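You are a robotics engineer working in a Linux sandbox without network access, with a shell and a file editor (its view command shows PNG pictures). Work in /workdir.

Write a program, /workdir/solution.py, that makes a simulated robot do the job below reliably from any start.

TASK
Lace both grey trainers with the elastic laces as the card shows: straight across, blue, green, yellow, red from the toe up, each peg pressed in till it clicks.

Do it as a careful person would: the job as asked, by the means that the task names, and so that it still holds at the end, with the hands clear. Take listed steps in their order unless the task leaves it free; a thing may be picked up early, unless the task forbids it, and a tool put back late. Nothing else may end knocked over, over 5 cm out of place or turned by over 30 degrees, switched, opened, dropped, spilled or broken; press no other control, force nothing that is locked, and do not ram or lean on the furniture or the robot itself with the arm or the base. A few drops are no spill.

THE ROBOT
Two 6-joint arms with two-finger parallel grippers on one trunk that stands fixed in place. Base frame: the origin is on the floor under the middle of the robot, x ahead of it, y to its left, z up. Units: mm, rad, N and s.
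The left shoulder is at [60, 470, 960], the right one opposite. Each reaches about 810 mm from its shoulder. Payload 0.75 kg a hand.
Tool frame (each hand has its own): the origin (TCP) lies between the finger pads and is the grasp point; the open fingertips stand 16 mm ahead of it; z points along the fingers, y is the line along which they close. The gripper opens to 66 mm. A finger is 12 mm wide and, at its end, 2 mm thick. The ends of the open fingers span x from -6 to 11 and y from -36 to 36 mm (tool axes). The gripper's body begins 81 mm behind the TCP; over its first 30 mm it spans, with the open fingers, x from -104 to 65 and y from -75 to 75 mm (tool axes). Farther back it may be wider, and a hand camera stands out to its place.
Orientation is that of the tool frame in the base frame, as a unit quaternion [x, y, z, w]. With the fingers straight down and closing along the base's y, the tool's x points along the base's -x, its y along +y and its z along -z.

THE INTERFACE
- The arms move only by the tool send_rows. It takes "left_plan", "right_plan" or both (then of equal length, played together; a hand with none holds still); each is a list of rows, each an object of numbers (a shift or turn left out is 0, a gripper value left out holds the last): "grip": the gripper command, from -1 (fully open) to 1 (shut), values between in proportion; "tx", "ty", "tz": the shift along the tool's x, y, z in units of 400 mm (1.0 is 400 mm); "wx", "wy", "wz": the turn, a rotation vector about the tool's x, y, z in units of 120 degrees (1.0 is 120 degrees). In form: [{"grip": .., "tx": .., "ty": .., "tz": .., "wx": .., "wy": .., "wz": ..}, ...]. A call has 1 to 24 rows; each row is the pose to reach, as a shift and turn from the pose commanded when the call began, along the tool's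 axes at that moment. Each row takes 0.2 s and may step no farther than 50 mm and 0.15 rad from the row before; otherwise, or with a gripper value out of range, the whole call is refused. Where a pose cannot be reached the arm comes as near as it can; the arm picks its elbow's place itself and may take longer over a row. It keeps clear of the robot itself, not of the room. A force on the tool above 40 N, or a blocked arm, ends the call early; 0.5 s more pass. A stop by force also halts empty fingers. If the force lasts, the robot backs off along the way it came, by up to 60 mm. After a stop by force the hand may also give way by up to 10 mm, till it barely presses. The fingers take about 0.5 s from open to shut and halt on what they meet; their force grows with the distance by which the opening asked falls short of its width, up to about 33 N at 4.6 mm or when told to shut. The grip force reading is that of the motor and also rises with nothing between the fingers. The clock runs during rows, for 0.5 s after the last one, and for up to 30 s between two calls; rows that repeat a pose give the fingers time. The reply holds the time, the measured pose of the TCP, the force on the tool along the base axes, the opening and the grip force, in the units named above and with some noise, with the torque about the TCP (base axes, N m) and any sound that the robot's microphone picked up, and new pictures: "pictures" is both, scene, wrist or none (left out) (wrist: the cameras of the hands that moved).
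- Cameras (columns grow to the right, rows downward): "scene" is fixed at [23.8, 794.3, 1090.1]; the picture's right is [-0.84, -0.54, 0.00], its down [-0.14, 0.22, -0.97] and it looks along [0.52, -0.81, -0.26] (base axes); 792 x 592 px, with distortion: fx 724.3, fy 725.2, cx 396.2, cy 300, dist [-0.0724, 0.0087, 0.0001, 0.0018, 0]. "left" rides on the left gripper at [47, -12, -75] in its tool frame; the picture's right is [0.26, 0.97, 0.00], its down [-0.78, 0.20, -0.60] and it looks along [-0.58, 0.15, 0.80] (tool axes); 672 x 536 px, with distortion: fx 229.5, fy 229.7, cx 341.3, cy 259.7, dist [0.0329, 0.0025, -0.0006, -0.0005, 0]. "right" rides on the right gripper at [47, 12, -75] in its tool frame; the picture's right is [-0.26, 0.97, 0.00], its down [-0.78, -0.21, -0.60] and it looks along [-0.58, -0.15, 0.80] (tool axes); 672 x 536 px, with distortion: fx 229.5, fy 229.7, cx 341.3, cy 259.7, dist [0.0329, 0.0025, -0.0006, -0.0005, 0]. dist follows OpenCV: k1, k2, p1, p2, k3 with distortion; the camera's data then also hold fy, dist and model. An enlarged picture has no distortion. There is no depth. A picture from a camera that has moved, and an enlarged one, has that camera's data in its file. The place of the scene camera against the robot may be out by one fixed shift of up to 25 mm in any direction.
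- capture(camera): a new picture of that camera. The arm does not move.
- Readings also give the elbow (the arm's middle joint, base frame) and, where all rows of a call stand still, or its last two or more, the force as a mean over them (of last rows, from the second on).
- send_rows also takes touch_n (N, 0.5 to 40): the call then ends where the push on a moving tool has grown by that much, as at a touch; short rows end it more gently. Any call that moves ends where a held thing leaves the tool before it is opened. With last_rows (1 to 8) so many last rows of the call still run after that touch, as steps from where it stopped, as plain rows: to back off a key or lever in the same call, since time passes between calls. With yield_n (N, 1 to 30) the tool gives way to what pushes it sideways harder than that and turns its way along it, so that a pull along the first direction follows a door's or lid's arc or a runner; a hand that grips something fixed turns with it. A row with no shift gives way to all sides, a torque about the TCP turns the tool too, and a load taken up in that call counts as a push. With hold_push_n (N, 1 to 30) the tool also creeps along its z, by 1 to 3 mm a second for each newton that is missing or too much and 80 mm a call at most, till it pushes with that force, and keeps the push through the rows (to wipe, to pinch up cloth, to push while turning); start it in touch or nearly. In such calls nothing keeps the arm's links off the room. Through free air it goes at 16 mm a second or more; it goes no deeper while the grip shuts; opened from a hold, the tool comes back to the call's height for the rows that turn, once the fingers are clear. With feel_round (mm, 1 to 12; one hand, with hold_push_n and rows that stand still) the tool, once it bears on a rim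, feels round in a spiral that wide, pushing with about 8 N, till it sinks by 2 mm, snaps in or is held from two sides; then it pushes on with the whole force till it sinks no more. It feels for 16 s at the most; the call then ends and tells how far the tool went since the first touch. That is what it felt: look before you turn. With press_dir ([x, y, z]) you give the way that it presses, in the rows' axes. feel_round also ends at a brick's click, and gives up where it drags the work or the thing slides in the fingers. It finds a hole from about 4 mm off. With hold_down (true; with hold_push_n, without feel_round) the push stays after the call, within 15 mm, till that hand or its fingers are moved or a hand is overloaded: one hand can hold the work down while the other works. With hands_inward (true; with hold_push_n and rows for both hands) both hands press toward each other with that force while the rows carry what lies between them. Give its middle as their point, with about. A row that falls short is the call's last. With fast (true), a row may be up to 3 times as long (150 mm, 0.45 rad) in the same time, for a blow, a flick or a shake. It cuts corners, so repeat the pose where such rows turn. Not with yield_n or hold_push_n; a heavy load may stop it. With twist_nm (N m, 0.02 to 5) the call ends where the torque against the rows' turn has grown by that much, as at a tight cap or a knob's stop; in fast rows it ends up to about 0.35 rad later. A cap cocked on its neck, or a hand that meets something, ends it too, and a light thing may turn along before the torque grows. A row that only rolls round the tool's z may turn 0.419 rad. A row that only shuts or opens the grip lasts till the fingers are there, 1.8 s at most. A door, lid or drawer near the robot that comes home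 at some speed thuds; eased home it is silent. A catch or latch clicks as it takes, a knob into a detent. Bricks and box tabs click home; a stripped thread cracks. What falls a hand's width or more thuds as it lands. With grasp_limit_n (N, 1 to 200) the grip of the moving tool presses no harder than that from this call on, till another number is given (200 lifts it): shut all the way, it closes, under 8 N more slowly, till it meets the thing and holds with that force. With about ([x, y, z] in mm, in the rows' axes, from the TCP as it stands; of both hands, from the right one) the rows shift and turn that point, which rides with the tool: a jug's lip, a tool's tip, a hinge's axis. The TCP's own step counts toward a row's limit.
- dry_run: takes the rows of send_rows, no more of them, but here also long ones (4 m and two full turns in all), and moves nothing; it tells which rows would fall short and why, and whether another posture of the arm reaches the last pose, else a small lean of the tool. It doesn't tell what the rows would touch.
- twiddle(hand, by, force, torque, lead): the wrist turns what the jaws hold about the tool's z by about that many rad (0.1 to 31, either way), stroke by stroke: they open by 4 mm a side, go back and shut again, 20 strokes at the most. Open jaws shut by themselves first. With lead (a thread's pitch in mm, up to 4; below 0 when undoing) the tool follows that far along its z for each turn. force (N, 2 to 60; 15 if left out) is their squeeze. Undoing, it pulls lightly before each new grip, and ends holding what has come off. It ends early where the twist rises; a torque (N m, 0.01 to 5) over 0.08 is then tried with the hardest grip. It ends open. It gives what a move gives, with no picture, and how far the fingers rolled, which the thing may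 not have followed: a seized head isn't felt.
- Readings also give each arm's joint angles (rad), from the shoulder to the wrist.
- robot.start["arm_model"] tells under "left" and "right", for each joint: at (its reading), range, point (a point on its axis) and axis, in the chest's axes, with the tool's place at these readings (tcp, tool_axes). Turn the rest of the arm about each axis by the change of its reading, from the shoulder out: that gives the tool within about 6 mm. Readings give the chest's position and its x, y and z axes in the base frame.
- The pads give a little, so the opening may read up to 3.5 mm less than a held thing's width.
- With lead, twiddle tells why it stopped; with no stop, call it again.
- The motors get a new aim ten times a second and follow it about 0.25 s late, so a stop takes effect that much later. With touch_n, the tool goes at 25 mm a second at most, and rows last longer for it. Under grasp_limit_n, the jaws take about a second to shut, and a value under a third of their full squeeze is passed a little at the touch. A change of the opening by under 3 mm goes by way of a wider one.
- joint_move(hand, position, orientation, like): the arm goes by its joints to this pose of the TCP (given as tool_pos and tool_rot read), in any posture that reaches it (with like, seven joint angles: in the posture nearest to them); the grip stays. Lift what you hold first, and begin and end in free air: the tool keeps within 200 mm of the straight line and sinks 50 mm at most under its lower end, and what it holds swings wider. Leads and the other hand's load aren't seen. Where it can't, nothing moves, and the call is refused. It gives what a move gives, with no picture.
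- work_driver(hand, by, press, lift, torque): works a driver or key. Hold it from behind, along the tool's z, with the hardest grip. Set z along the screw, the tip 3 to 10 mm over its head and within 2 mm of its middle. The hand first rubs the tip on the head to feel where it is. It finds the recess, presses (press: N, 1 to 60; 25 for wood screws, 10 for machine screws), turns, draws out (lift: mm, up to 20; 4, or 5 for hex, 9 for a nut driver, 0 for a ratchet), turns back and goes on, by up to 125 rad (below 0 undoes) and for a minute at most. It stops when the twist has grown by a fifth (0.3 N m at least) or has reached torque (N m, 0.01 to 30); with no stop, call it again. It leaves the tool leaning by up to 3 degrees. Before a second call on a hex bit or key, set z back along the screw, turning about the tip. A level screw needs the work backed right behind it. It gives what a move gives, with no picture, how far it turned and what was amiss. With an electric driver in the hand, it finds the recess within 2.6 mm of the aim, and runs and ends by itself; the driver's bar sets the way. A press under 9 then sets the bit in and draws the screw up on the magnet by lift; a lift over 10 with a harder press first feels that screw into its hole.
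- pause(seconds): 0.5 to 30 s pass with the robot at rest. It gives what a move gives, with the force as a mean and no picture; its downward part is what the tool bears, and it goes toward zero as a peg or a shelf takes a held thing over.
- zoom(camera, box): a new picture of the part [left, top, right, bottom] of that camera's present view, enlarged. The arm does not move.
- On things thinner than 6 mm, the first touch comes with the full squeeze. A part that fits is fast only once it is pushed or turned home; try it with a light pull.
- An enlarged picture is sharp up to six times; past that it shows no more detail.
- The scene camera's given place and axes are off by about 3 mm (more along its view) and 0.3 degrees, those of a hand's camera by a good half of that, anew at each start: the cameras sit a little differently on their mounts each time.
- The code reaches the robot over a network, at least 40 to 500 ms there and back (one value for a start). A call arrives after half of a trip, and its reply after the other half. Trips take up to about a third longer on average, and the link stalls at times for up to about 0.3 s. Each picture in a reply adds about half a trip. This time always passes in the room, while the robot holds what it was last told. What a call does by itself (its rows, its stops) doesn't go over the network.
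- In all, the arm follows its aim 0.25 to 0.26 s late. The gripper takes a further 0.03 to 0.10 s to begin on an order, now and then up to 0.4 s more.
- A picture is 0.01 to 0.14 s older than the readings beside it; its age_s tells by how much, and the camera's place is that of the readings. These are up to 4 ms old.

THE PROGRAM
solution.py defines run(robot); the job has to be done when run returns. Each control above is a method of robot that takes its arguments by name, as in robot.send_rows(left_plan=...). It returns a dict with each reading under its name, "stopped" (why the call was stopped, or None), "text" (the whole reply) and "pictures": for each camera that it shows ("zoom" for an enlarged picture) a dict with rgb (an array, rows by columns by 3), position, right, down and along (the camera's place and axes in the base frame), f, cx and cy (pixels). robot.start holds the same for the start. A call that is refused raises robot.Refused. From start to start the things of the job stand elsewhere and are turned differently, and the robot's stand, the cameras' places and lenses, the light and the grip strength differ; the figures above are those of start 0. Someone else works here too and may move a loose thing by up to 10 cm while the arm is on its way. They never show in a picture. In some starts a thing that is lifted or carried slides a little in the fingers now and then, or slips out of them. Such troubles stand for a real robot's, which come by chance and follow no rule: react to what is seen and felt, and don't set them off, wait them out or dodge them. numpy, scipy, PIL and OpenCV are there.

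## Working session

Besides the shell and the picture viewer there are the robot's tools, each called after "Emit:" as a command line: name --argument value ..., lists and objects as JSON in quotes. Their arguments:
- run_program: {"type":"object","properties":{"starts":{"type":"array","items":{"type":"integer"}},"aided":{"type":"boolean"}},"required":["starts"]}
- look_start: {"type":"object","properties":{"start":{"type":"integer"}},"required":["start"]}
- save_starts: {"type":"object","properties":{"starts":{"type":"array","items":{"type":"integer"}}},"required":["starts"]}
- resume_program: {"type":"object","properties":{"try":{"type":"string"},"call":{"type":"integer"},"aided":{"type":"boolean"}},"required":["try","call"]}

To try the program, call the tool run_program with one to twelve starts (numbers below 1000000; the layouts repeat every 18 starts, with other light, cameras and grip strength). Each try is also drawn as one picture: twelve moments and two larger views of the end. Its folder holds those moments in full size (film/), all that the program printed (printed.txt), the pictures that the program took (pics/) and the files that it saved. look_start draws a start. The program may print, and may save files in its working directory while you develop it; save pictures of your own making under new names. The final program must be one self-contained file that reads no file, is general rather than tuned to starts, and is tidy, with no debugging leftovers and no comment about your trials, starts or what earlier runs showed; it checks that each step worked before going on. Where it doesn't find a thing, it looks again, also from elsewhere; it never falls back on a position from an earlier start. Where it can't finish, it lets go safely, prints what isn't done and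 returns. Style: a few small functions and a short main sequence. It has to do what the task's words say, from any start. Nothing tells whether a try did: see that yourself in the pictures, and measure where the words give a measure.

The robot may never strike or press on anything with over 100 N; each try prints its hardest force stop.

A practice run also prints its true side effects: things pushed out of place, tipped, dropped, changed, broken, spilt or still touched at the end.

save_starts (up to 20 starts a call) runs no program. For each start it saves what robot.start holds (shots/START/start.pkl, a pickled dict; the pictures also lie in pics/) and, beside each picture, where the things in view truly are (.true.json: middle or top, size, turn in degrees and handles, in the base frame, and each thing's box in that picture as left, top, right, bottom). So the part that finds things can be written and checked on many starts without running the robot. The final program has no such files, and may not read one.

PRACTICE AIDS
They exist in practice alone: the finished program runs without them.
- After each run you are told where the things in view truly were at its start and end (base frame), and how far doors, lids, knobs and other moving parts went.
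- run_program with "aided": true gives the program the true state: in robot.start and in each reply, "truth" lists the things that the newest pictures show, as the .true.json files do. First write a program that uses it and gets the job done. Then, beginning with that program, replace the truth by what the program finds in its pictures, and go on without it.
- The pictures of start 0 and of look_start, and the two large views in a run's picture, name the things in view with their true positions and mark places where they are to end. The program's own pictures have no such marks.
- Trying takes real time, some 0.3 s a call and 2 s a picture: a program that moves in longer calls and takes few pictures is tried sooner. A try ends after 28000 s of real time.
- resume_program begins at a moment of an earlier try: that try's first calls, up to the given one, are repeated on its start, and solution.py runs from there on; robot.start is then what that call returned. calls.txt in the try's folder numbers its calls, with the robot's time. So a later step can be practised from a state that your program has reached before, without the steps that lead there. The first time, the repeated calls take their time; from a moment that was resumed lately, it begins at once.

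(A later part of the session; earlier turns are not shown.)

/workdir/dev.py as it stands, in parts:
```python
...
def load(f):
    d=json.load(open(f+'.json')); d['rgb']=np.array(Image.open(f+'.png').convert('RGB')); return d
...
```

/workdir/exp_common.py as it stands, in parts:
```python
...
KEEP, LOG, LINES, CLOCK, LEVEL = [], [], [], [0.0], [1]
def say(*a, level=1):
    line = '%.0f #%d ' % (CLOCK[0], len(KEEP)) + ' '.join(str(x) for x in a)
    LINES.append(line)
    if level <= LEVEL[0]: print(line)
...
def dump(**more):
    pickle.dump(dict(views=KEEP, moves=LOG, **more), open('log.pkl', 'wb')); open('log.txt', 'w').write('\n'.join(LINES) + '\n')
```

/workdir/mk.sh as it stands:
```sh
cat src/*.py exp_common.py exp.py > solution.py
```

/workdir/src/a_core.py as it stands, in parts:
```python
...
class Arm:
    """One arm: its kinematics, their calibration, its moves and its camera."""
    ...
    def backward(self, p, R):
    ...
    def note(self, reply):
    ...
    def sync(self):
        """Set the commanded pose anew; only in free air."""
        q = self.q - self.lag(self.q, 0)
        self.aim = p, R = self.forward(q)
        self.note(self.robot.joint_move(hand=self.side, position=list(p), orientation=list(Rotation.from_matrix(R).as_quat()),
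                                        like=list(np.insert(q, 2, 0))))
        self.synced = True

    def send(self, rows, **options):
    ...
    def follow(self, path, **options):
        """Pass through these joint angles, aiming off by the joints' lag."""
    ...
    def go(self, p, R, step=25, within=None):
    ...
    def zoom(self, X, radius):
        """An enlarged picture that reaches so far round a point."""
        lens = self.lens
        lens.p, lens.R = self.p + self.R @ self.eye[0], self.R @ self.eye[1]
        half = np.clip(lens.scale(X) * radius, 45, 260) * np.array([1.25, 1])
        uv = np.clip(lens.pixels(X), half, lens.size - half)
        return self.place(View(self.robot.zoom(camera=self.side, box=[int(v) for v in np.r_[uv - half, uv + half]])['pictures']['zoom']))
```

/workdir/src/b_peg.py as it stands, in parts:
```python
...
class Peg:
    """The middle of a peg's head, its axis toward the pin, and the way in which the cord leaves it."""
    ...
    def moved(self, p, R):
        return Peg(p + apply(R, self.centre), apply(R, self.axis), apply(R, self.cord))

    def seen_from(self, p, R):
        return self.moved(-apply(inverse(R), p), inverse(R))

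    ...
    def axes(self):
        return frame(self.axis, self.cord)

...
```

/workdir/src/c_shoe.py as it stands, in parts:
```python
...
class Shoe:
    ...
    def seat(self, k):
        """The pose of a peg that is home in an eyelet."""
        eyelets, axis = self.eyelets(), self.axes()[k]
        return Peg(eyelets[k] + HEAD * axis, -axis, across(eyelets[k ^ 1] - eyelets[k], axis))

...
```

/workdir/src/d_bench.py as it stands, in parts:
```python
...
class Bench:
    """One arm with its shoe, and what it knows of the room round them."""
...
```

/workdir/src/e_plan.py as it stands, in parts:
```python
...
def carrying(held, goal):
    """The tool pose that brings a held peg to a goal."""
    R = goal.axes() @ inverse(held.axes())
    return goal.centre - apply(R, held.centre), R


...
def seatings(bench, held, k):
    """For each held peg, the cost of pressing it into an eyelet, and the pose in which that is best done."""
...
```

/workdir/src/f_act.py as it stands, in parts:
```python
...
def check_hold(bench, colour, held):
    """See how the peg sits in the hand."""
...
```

View /workdir/v/a.png

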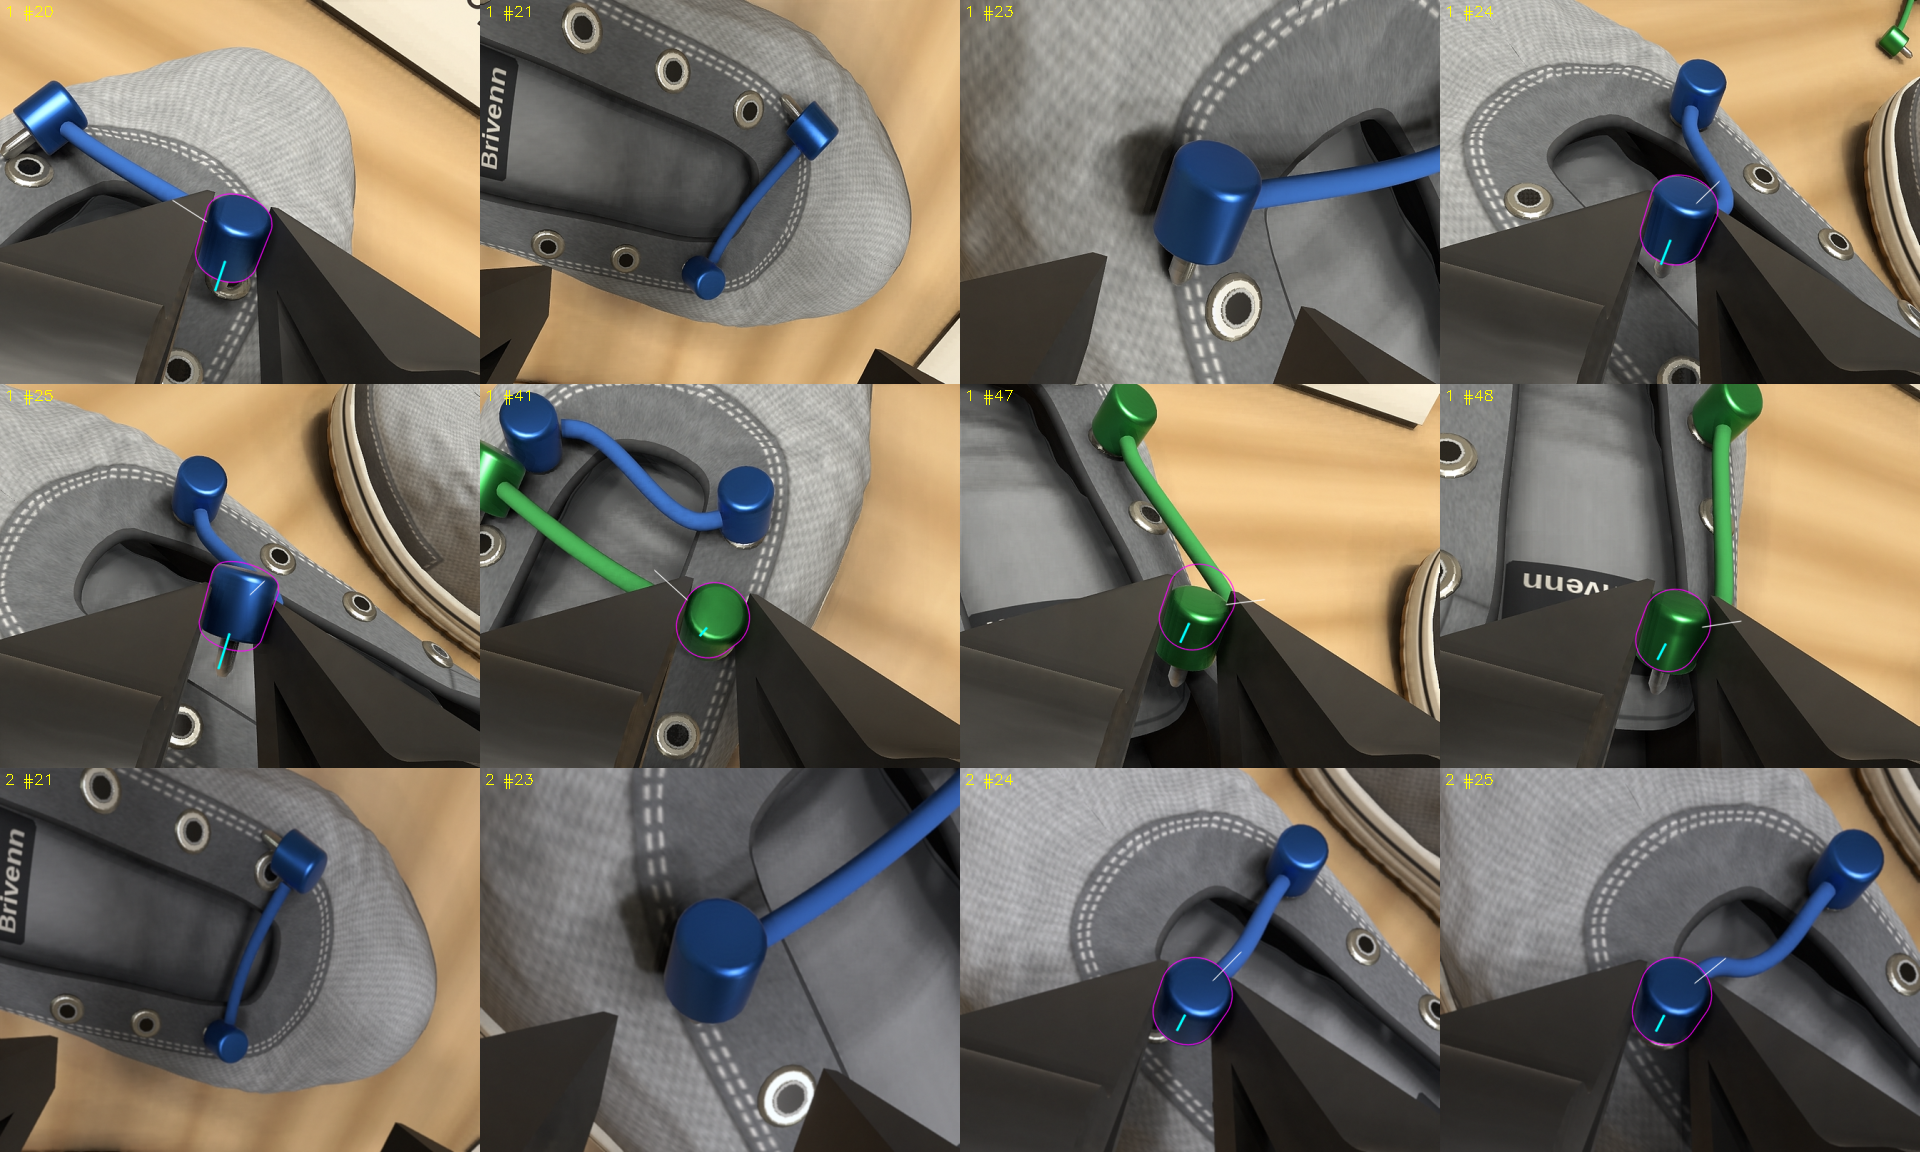

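```bash
cd /workdir; grep -n "zoom" runs/017_start2/calls.txt | sed -n 19,25p | cut -c1-120; sed -n 1,3p runs/017_start2/calls.txt | cut -c1-200
cat >> exp_common.py <<'E'
def revive(robot, run, side):
    n = run.split('start')[1]; d = pickle.load(open(f'/workdir/runs/{run}/log.pkl', 'rb')); o = d['out'][side]
    robot.start.setdefault('arm_model', pickle.load(open(f'/workdir/shots/{int(n)}/start.pkl', 'rb'))['arm_model'])
    A = Arm(robot, side); A.offsets, A.mount = o['offsets'], o['mount']; A.note(A.reply)
    shoe = Shoe(A.sign, o['p'], o['R']); other = Shoe(-A.sign, o['p'] - [0, 170 * A.sign, 0], o['R'])
    A.grip = 1.0 if A.width < 13 else 1 - A.width / 33
    return Bench(A, shoe, [shoe, other][::A.sign]), d
E
cat > exp.py <<'E'
def run(robot):
    LEVEL[0] = 2; R = []
    bench, d = revive(robot, '017_start2', 'left'); arm, shoe = bench.arm, bench.shoe
    held = Peg(*d['views'][19]['held']); k = 1
    def show(tag):
        s = shoe.seat(k); h = held.moved(arm.p, arm.R).seen_from(s.centre, s.axes()); r = arm.reply
        R.append((arm.q, arm.backward(*arm.aim), r['left_contact_force'], r['left_wrist_torque']))
        say(tag, h.centre, h.axis[:2] * 57, np.array(r['left_contact_force']), (arm.backward(*arm.aim) - arm.q) * 1000, r.get('heard'))
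    arm.sync(); show('sync')
    held, view = check_hold(bench, 'blue', held); shoe.follow(view)
    goal = seatings(bench, held[None], k)[1][0]; (p, Rr), up = carrying(held, goal), -goal.axis
    for h, step in ((15, 6), (10.5, 2), (10.5, 2), (7, 2), (4, 2), (1, 2)):
        arm.go(p + h * up, Rr, step); show(h)
    for i in range(12):
        p0, R0 = arm.aim; v = -3 * up @ R0; arm.aim = p0 - 3 * up, R0
        arm.send([[*(v / 400), 0, 0, 0]] * 2); show('push %d' % (3 * i + 3))
        if arm.reply.get('heard') or arm.reply['stopped']: break
    pickle.dump(R, open('r.pkl', 'wb')); arm.zoom(shoe.p, 50)
E
sh mk.sh
```

```text
54:54 70.1 s zoom
66:66 87.2 s zoom
76:76 100.8 s zoom
79:79 104.0 s zoom
84:84 113.6 s zoom
93:93 124.3 s zoom
102:102 150.2 s zoom
1 1.0 s send_rows
2 2.0 s send_rows
3 2.9 s joint_move
```

```bash
cd /workdir && ls && wc -l src/*.py exp*.py
```

```text
cam.py
data.py
dev.py
exp.py
exp_common.py
eye.py
kin.py
lib0.py
mk.sh
mont.py
pics
runs
shots
show.py
solution.py
src
src_old
start0
t1.py
t10.py
t11.py
t12.py
t13.py
t14.py
t15.py
t16.py
t17.py
t18.py
t19.py
t2.py
t20.py
t21.py
t22.py
t3.py
t4.py
t5.py
t6.py
t7.py
t8.py
t9.py
v
  260 src/a_core.py
  185 src/b_peg.py
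  199 src/c_shoe.py
  173 src/d_bench.py
  114 src/e_plan.py
  123 src/f_act.py
   18 exp.py
   40 exp_common.py
 1112 total
```

```bash
cd /workdir && cat src/a_core.py
```

```text
import numpy as np
import cv2
from scipy.optimize import least_squares
from scipy.spatial import cKDTree
from scipy.spatial.transform import Rotation

X_AXIS, Y_AXIS, UP = np.eye(3)
TABLE = 740.0
TIP = np.array([3.6, 0.0, 16.0])


class Failed(Exception):
    """A step did not work out."""


def norm(v):
    return np.linalg.norm(v, axis=-1)


def unit(v):
    return np.asarray(v, float) / np.maximum(norm(v), 1e-12)[..., None]


def dot(a, b):
    return (a * b).sum(-1)


def angle(a, b):
    return np.arccos(np.clip(dot(unit(a), unit(b)), -1, 1))


def across(v, axis):
    return unit(v - axis * dot(v, axis)[..., None])


def turn(v):
    v = np.asarray(v, float)
    return Rotation.from_rotvec(v.reshape(-1, 3)).as_matrix().reshape(v.shape + (3,))


def about(axis, by):
    return turn(np.asarray(by)[..., None] * axis)


def turn_of(R):
    return Rotation.from_matrix(R).as_rotvec()


def apply(R, v):
    return (R @ np.asarray(v, float)[..., None])[..., 0]


def inverse(R):
    return np.swapaxes(R, -1, -2)


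def frame(z, x):
    """Axes with this z, and with x as near as can be to this x."""
    z, x = np.broadcast_arrays(unit(z), x)
    x = across(x, z)
    return np.stack([x, np.cross(z, x), z], -1)


def leaning(lean, bearing):
    return np.stack(np.broadcast_arrays(np.sin(lean) * np.cos(bearing), np.sin(lean) * np.sin(bearing), np.cos(lean)), -1)


def grid(*values):
    return [v.ravel() for v in np.meshgrid(*values, indexing='ij')]


class View:
    """A picture with its camera's place."""

    def __init__(self, picture):
        self.rgb, self.f = picture['rgb'], picture['f']
        self.p = np.array(picture['position'], float)
        self.R = Rotation.from_matrix(np.array([picture[k] for k in ('right', 'down', 'along')]).T).as_matrix()
        self.K = np.array([[self.f, 0, picture['cx']], [0, picture.get('fy', self.f), picture['cy']], [0, 0, 1.0]])
        self.dist = np.array(picture.get('dist', np.zeros(5)), float)
        self.size = np.array(self.rgb.shape[1::-1])
        self.maps = {}

    def pixels(self, X):
        Y = (X - self.p) @ self.R
        x = Y[..., :2] / np.maximum(Y[..., 2:], 1.0)
        r2 = np.minimum(dot(x, x), 6.0)[..., None]
        return x * (1 + self.dist[0] * r2 + self.dist[1] * r2 * r2) * self.K.diagonal()[:2] + self.K[:2, 2]

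    def shows(self, X, margin=2):
        uv = self.pixels(X)
        return ((uv > margin) & (uv < self.size - margin)).all(-1)

    def scale(self, X):
        """Pixels to the millimetre at a point."""
        return self.f / np.maximum((X - self.p) @ self.R[:, 2], 1.0)

    def rays(self, uv):
        x = cv2.undistortPoints(np.asarray(uv, float).reshape(-1, 1, 2), self.K, self.dist).reshape(-1, 2)
        return unit(np.c_[x, np.ones(len(x))] @ self.R.T)

    def at_height(self, uv, z):
        d = self.rays(uv)
        return self.p + d * ((z - self.p[2]) / np.minimum(d[:, 2], -0.01))[:, None]


class Arm:
    """One arm: its kinematics, their calibration, its moves and its camera."""
    JOINTS = [0, 1, 3, 4, 5, 6]
    TOOL = frame(X_AXIS, -UP)

    def __init__(self, robot, side):
        self.robot, self.side, self.sign = robot, side, 1 if side == 'left' else -1
        model = robot.start['arm_model'][side]
        points, at = np.array(model['point']), model['at']
        self.limits = np.array(model['range'])[self.JOINTS]
        self.shoulder = points[1] + np.round(robot.start['chest position'], -1)
        self.upper, self.fore, self.hand = norm(np.diff([points[1], points[3], points[5], model['tcp']], axis=0))
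        self.bend = angle(points[3] - points[1], UP) - at[1]
        self.offsets, self.mount = np.zeros(6), np.zeros(6)
        self.grip, self.aim, self.synced = -1.0, None, False
        self.lens = View(self.note(robot.send_rows(**{side + '_plan': [{'tz': 0.0}] * 2}, pictures='wrist'))['pictures'][side])
        self.eye = (self.lens.p - self.p) @ self.R, self.R.T @ self.lens.R

    def forward(self, q):
        q = np.moveaxis(q, -1, 0)
        waist = about(UP, -self.sign * q[0])
        fore = waist @ about(Y_AXIS, q[1] + q[2] - np.pi / 2)
        R = fore @ about(X_AXIS, -self.sign * q[3]) @ about(Y_AXIS, q[4]) @ about(X_AXIS, -self.sign * q[5]) @ self.TOOL
        elbow = self.shoulder + self.upper * leaning(q[1] + self.bend, -self.sign * q[0])
        return elbow + self.fore * fore[..., 0] + self.hand * R[..., 2], R

    def backward(self, p, R):
        w = p - self.hand * R[..., 2] - self.shoulder
        bearing, d = np.arctan2(w[..., 1], w[..., 0]), norm(w)
        flex = np.arccos(np.clip((d * d - self.upper ** 2 - self.fore ** 2) / (2 * self.upper * self.fore), -1, 1))
        lean = angle(w, UP) - np.arctan2(self.fore * np.sin(flex), self.upper + self.fore * np.cos(flex))
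        W = inverse(about(UP, bearing) @ about(Y_AXIS, lean + flex - np.pi / 2)) @ R @ self.TOOL.T
        rolls = np.arctan2(W[..., 1, 0], -W[..., 2, 0]), np.arctan2(W[..., 0, 1], W[..., 0, 2])
        return np.stack([-self.sign * bearing, lean - self.bend, flex + self.bend, -self.sign * rolls[0],
                         np.arccos(np.clip(W[..., 0, 0], -1, 1)), -self.sign * rolls[1]], -1)

    def pose(self, q):
        return self.forward(q + self.offsets)

    def joints(self, p, R):
        return self.backward(p, R) - self.offsets

    def room(self, q):
        """How far these joint angles are from a limit, a stretched elbow or a straight wrist (rad)."""
        low, high = np.maximum(self.limits[:, 0], [-9, -9, 0.5, -9, 0.2, -9]), np.minimum(self.limits[:, 1] - 0.04, [9, 9, 2.55, 9, 9, 9])
        return np.minimum(q - low, high - q).min(-1)

    def raised(self, q, height):
        """The posture with the fingertips at least this high, and as much nearer or farther as the reach asks for."""
        p, R = self.pose(q)
        if p[2] >= height:
            return q
        p[2] = height
        w = p - self.hand * R[:, 2] - self.shoulder
        span = np.sqrt(np.maximum(np.array([300, 592]) ** 2 - w[2] ** 2, 150 ** 2))
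        p[:2] += unit(w[:2]) * (np.clip(norm(w[:2]), *span) - norm(w[:2]))
        return np.clip(np.unwrap([q, self.joints(p, R)], axis=0)[1], self.limits[:, 0] + 0.04, self.limits[:, 1] - 0.04)

    def note(self, reply):
        self.reply, self.width = reply, reply[self.side + '_grip_width']
        q = np.array(reply[self.side + '_joint angles'])[self.JOINTS]
        p = self.forward(q + np.vstack([np.zeros(6), 1e-4 * np.eye(6)]))[0]
        J = (p[1:] - p[0]) / 1e-4
        self.q = q + np.linalg.solve(J @ J.T + np.eye(6) * 330 ** 2, J @ (reply[self.side + '_tool_pos'] - p[0]))
        self.p, self.R = self.pose(self.q)
        return reply

    def lag(self, q, way):
        """How far the joints stay from their command, by their weight and friction; way is 1 rising, -1 falling."""
        p, R = self.forward(q)
        reach = norm((p - 110 * R[:, 2] - self.shoulder)[:2])
        rising = np.array([-2.5, 0.01 * reach, 0, -2, -3, -2]) / 1000
        falling = np.array([2.7, 3.5 + 0.061 * reach, 14, 5, 4, 2]) / 1000
        return (rising + falling) / 2 + way * (rising - falling) / 2

    def sync(self):
        """Set the commanded pose anew; only in free air."""
        q = self.q - self.lag(self.q, 0)
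        self.aim = p, R = self.forward(q)
        self.note(self.robot.joint_move(hand=self.side, position=list(p), orientation=list(Rotation.from_matrix(R).as_quat()),
                                        like=list(np.insert(q, 2, 0))))
        self.synced = True

    def send(self, rows, **options):
        rows = [dict(zip(('grip', 'tx', 'ty', 'tz', 'wx', 'wy', 'wz'), map(float, [self.grip, *row]))) for row in rows]
        reply = self.note(self.robot.send_rows(**{self.side + '_plan': rows}, **options))
        if reply['stopped'] or 'measured one' in reply['text'] or 'out of reach' in reply['text']:
            self.aim, self.synced = self.forward(self.q), False
            say('STOP', stop_text(reply), self.q)  #dbg
            return False
        return True

    def follow(self, path, **options):
        """Pass through these joint angles, aiming off by the joints' lag."""
        aims, way = [], np.zeros(6)
        for before, q in zip([self.q, *path], path):
            way = np.clip(way + (q - before) / 0.001, -1, 1)
            aims.append(q - self.lag(q, way))
        for first in range(0, len(aims), 24):
            (p0, R0), (p, R) = self.aim, self.forward(np.array(aims[first:first + 24]))
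            self.aim = p[-1], R[-1]
            if not self.send(np.c_[(p - p0) @ R0 / 400, turn_of(R0.T @ R) / np.radians(120)], **options):
                raise Failed('the arm was stopped: ' + str(self.reply['stopped']))
        LOG.append((self.side, self.q, aims[-1], way, path[-1], len(path)))  #dbg

    def line(self, q, p, R, step):
        """The joint angles along a straight move of the tool."""
        p0, R0 = self.pose(q)
        w = turn_of(R @ R0.T)
        n = int(max(norm(p - p0) / step, norm(w) / 0.09)) + 1
        s = np.arange(1, n + 1)[:, None] / n
        return self.joints(p0 + s * (p - p0), turn(s * w) @ R0)

    def smooth(self, q, path):
        return self.room(path).min() > -0.08 and np.abs(np.diff([q, *path], axis=0)).max() < 0.6

    def go(self, p, R, step=25, within=None):
        path = self.line(self.q, p, R, step)
        if not self.smooth(self.q, path):
            raise Failed('a pose is out of reach')
        self.follow(path)
        for _ in range(3 if within else 0):
            if norm(self.p + self.R @ TIP - p - R @ TIP) < within:
                break
            self.follow(path[-1:])

    def swing(self, q, fast=True):
        """Go by the joints."""
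        if not self.synced:
            self.sync()
        p, R = self.pose(np.linspace(self.q, q, 41))
        pace = max(norm(np.diff(p, axis=0)).max() / 32, norm(turn_of(inverse(R[1:]) @ R[:-1])).max() / 0.11, np.abs(q - self.q).max() / 40 / 0.15)
        self.follow([*np.linspace(self.q, q, int(40 * pace / (2.2 if fast else 1)) + 2)[1:], q, q], fast=fast)

    def open_to(self, width, **options):
        self.grip = np.clip(1 - width / 33.0, -1, 1)
        self.send(np.zeros((2, 6)), **options)

    def place(self, view):
        """Move a hand picture's camera from where it is read to where it truly is."""
        if not hasattr(view, 'q'):
            R = view.R @ self.eye[1].T
            view.q, view.width = self.backward(view.p - R @ self.eye[0], R), self.width
        view.tool = p, R = self.pose(view.q)
        view.p, view.R = p + R @ (self.eye[0] + self.mount[:3]), R @ turn(self.mount[3:]) @ self.eye[1]
        return view

    def zoom(self, X, radius):
        """An enlarged picture that reaches so far round a point."""
        lens = self.lens
        lens.p, lens.R = self.p + self.R @ self.eye[0], self.R @ self.eye[1]
        half = np.clip(lens.scale(X) * radius, 45, 260) * np.array([1.25, 1])
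        uv = np.clip(lens.pixels(X), half, lens.size - half)
        return self.place(View(self.robot.zoom(camera=self.side, box=[int(v) for v in np.r_[uv - half, uv + half]])['pictures']['zoom']))
```

```bash
cd /workdir && cat src/b_peg.py
```

```text
# A lace's length between the middles of its pegs' heads; the tints at which its colour begins and is certain.
LACES = {'blue': (55.5, 0.1, 0.4), 'green': (60.5, 0.15, 0.45), 'yellow': (64.5, 0.58, 0.78), 'red': (69.0, 0.56, 0.74)}
HEAD, PIN_TIP = 6.0, 14.0
CIRCLE = leaning(np.pi / 2, np.arange(48) * np.pi / 24)[:, :2]
SPHERE = leaning(np.arccos(np.linspace(-1, 1, 400)), np.arange(400) * 2.39996)


def sample(img, uv):
    flat = np.zeros((-(-uv.size // 2000), 1000, 2), np.float32)
    flat.ravel()[:uv.size] = uv.ravel()
    out = cv2.remap(img, flat, None, cv2.INTER_LINEAR, borderMode=cv2.BORDER_REPLICATE)
    return out.reshape((-1,) + img.shape[2:])[:uv.size // 2].reshape(uv.shape[:-1] + img.shape[2:])


def tint(view, colour):
    """For each pixel, 1 where it has a lace's colour and 0 where it hasn't."""
    if colour not in view.maps:
        r, g, b = cv2.split(cv2.GaussianBlur(view.rgb.astype(np.float32), (0, 0), 0.6))
        if colour == 'blue':
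            main, rest, full = b, np.maximum(r, 0.8 * g), 0.6
        elif colour == 'green':
            main, rest, full = g, np.maximum(r, b), 0.5
        elif colour == 'yellow':
            main, rest, full = g, b + 2 * np.maximum(g - r, 0) + np.maximum(r - 1.8 * g, 0), 0.88
        else:
            main, rest, full = r, np.maximum(g, b), 0.8
        low, high = LACES[colour][1:]
        view.maps[colour] = np.clip(((main - rest) / (main + 6) / full - low) / (high - low), 0, 1)
    return view.maps[colour]


def behind_fingers(view, X):
    """Which points the fingers hide from the hand's camera."""
    p, R = view.tool
    eye, X = (view.p - p) @ R, (X - p) @ R
    share = (np.array([16.5, 13, 9, 4, -3, -12, -25, -40]) - eye[2]) / (X[..., 2:] - eye[2])
    x, y, z = (eye[k] + share * (X[..., k, None] - eye[k]) for k in range(3))
    back = TIP[2] + 0.5 - z
    return ((share < 1) & (np.abs(x - TIP[0]) < 5.5 + 0.36 * back) & (np.abs(y) > view.width / 2 - 0.3)).any(-1)


class Peg:
    """The middle of a peg's head, its axis toward the pin, and the way in which the cord leaves it."""

    def __init__(self, centre, axis, cord):
        self.centre, self.axis, self.cord = centre, axis, cord

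    def moved(self, p, R):
        return Peg(p + apply(R, self.centre), apply(R, self.axis), apply(R, self.cord))

    def seen_from(self, p, R):
        return self.moved(-apply(inverse(R), p), inverse(R))

    def __getitem__(self, i):
        return Peg(self.centre[i], self.axis[i], self.cord[i])

    def axes(self):
        return frame(self.axis, self.cord)

    def nudged(self, x):
        R = turn(x[..., 3:])
        return Peg(self.centre + x[..., :3], apply(R, self.axis), apply(R, self.cord))


class Patch:
    """The part of a picture round a peg, as a bundle of rays; it tells how well a pose of the peg fits it."""

    def __init__(self, view, colour, X, step):
        u, w = grid(*[np.arange(-13, 13.1, step)] * 2)
        points = X + np.c_[u, w][np.hypot(u, w) < 13] @ frame(X - view.p, view.R[:, 0]).T[:2]
        uv, blur = view.pixels(points), 0.35 * step * view.scale(X)
        use = view.shows(points) & ~behind_fingers(view, points) & (sample(view.rgb, uv)[:, :2].min(1) < 235)
        self.view, self.step, self.rays = view, step, unit(points[use] - view.p)
        self.seen = sample(cv2.GaussianBlur(tint(view, colour), (0, 0), blur), uv[use])

    def beside(self, centre, axis):
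        """Where a line passes each ray: the distances along and across it, and the cosine and sine between them."""
        e = centre - self.view.p
        depth, cos = e @ self.rays.T, axis @ self.rays.T
        sin = np.sqrt(np.maximum(1 - cos * cos, 1e-6))
        u = (dot(e, axis)[..., None] - depth * cos) / sin
        return u, np.sqrt(np.maximum(dot(e, e)[..., None] - depth * depth - u * u, 0)), cos, sin

    def soft(self, outside):
        return np.clip(0.5 - outside / (1.2 * self.step), 0, 1)

    def rod(self, centre, axis, start, end):
        u, w, _, sin = self.beside(centre, axis)
        return self.soft(np.hypot(w, np.clip(0, u + start * sin, u + end * sin)) - 1.75)

    def head(self, centre, axis):
        u, w, cos, sin = self.beside(centre, axis)
        u, core = np.abs(u) - (HEAD - 1.1) * sin, HEAD - 1.1
        outside = np.max([u * np.cos(t) + w * np.sin(t) - core * np.hypot(cos * np.cos(t), np.sin(t))
                          for t in (0, .1, .25, .45, .7, 1.0, 1.3, np.pi / 2)], axis=0)
        return self.soft(outside - 1.1) * (1 - self.rod(centre, axis, 7.0, 12.5) * (cos < 0))

    def misses(self, peg):
        return np.maximum(self.head(peg.centre, peg.axis), self.rod(peg.centre, peg.cord, 6, 14)) - self.seen

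    def pin_shows(self, centre, axis):
        """Above 0 where the picture has a pin's two edges along this axis, below 0 where it should have them but hasn't."""
        view, along = self.view, np.arange(7.5, 12.1, 0.75)
        side = unit(np.cross(axis, centre - view.p))
        middle = centre + along[:, None] * axis[:, None]
        colours = np.log(sample(view.rgb, view.pixels(middle[:, :, None] + np.arange(-3.3, 3.4, 0.3)[:, None] * side[:, None, None])) + 15.0)
        steps = colours[:, :, 3:] - colours[:, :, :-3]
        ray = unit(centre - view.p)
        cos = (axis @ ray)[:, None]
        shows = ((cos < 0) | (along * np.sqrt(1 - cos * cos) > HEAD * (np.sqrt(1 - cos * cos) + cos) + 0.5)) & view.shows(middle) & ~behind_fingers(view, middle)
        edges = norm((steps * shows[..., None, None]).sum(1)) / np.maximum(shows.sum(1), 1)[:, None]
        return (np.minimum(np.minimum(edges[:, 2:7].max(1), edges[:, -7:-2].max(1)), 0.5) - 0.2) * shows.mean(1)


def refine(patches, peg, prior=None):
    """Bring a pose to its best fit; gives it with the area that still differs (square millimetres a picture)."""
    steps = np.vstack([np.zeros(6), np.diag([0.1] * 3 + [0.02] * 3)])
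    for _ in range(12):
        tried = peg.nudged(steps)
        misses = np.hstack([patch.misses(tried) * patch.step for patch in patches])
        area = np.abs(misses[0]).sum() * patches[0].step / len(patches)
        if prior:
            misses = np.hstack([misses, prior(tried)])
        J = misses[1:] - misses[0]
        peg = peg.nudged(-np.linalg.solve(J @ J.T + 0.01 * np.eye(6), J @ misses[0]) @ steps[1:])
    return peg, area


def fit_peg(views, colour, centre):
    """The pose of the peg whose head is near a point, and the area that doesn't fit."""
    patches = [Patch(view, colour, centre, 1.0) for view in views]
    cost = sum(((patch.head(centre, SPHERE) - patch.seen) ** 2).sum(1) - 25 * patch.pin_shows(centre, SPHERE) for patch in patches)
    stubs = sum((patch.rod(centre, SPHERE, 6, 14) * (1 - 2 * patch.seen) * (norm(np.cross(patch.rays, centre - patch.view.p)) > 8)).sum(1) for patch in patches)
    square = np.where(np.abs(SPHERE @ SPHERE.T) < 0.15, stubs, np.inf)
    cost, fits = cost + square.min(1), []
    for _ in range(3):
        i = cost.argmin()
        cost[SPHERE @ SPHERE[i] > 0.8] = np.inf
        for axis in (SPHERE[i], -SPHERE[i]):
            peg, area = refine(patches, Peg(centre, axis, across(SPHERE[square[i].argmin()], axis)))
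            near = unit(peg.axis + 0.06 * np.vstack([np.zeros(3), np.eye(3), -np.eye(3)]))
            fits.append((area - 25 * np.mean([patch.pin_shows(peg.centre, near) for patch in patches], axis=0).max(), peg))
    peg = min(fits, key=lambda fit: fit[0])[1]
    return refine([Patch(view, colour, peg.centre, 0.5) for view in views], peg)


def find_pegs(views, colour, X, reach, heights):
    """The pegs of a colour that these pictures show within reach of a point, the best fits first."""
    x, y, z = grid(np.arange(-reach, reach, 2.0), np.arange(-reach, reach, 2.0), np.arange(*heights, 2.0))
    points, fill = np.c_[X[0] + x, X[1] + y, z], []
    for view in views:
        k = view.scale(X)
        closed = cv2.morphologyEx(tint(view, colour), cv2.MORPH_CLOSE, np.ones((int(3.5 * k) | 1,) * 2))
        fill.append(sample(cv2.GaussianBlur(closed, (0, 0), 3.5 * k), view.pixels(points)) * view.shows(points, 4 * k))
        points, fill = points[fill[-1] > 0.52], [f[fill[-1] > 0.52] for f in fill]
    score, fits = np.mean(fill, axis=0), []
    while score.any() and len(fits) < 3:
        centre = points[score.argmax()]
        fits.append(fit_peg(views, colour, centre))
        score = score * np.all([norm(np.cross(points - centre, unit(centre - view.p))) > 9 for view in views], axis=0)
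    return [peg for peg, area in sorted(fits, key=lambda fit: fit[1]) if area < 45]


def track_peg(view, colour, peg):
    """A peg's pose in a single new picture, and the area that doesn't fit. Its depth is taken as known."""
    ray = unit(peg.centre - view.p)

    def near(tried):
        return np.c_[2 * (tried.centre - peg.centre) @ ray, 15 * (tried.axis - peg.axis), 5 * (tried.cord - peg.cord)]
    rough = refine([Patch(view, colour, peg.centre, 1.2)], peg, near)[0]
    return refine([Patch(view, colour, rough.centre, 0.5)], rough, near)


def held_peg(view, colour, guess):
    """The pose of a gripped peg in the tool's axes, and the area that doesn't fit."""
    def gripped(tried):
        held = tried.seen_from(*view.tool)
        return np.c_[4 * held.centre[:, 1], 40 * held.axis[:, 1], 0.3 * (held.centre - guess.centre), 2 * (held.axis - guess.axis), 3 * (held.cord - guess.cord)]
    patch = Patch(view, colour, guess.moved(*view.tool).centre, 0.8)
    fits = [refine([patch], guess.nudged(np.array([shift, 0, 0, 0, pitch, 0])).moved(*view.tool), gripped) for shift in (-3, 0, 3) for pitch in (-0.35, 0, 0.35)]
    peg = min(fits, key=lambda fit: fit[1])[0]
    peg, area = refine([Patch(view, colour, peg.centre, 0.35)], peg, gripped)
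    return peg.seen_from(*view.tool), area
```

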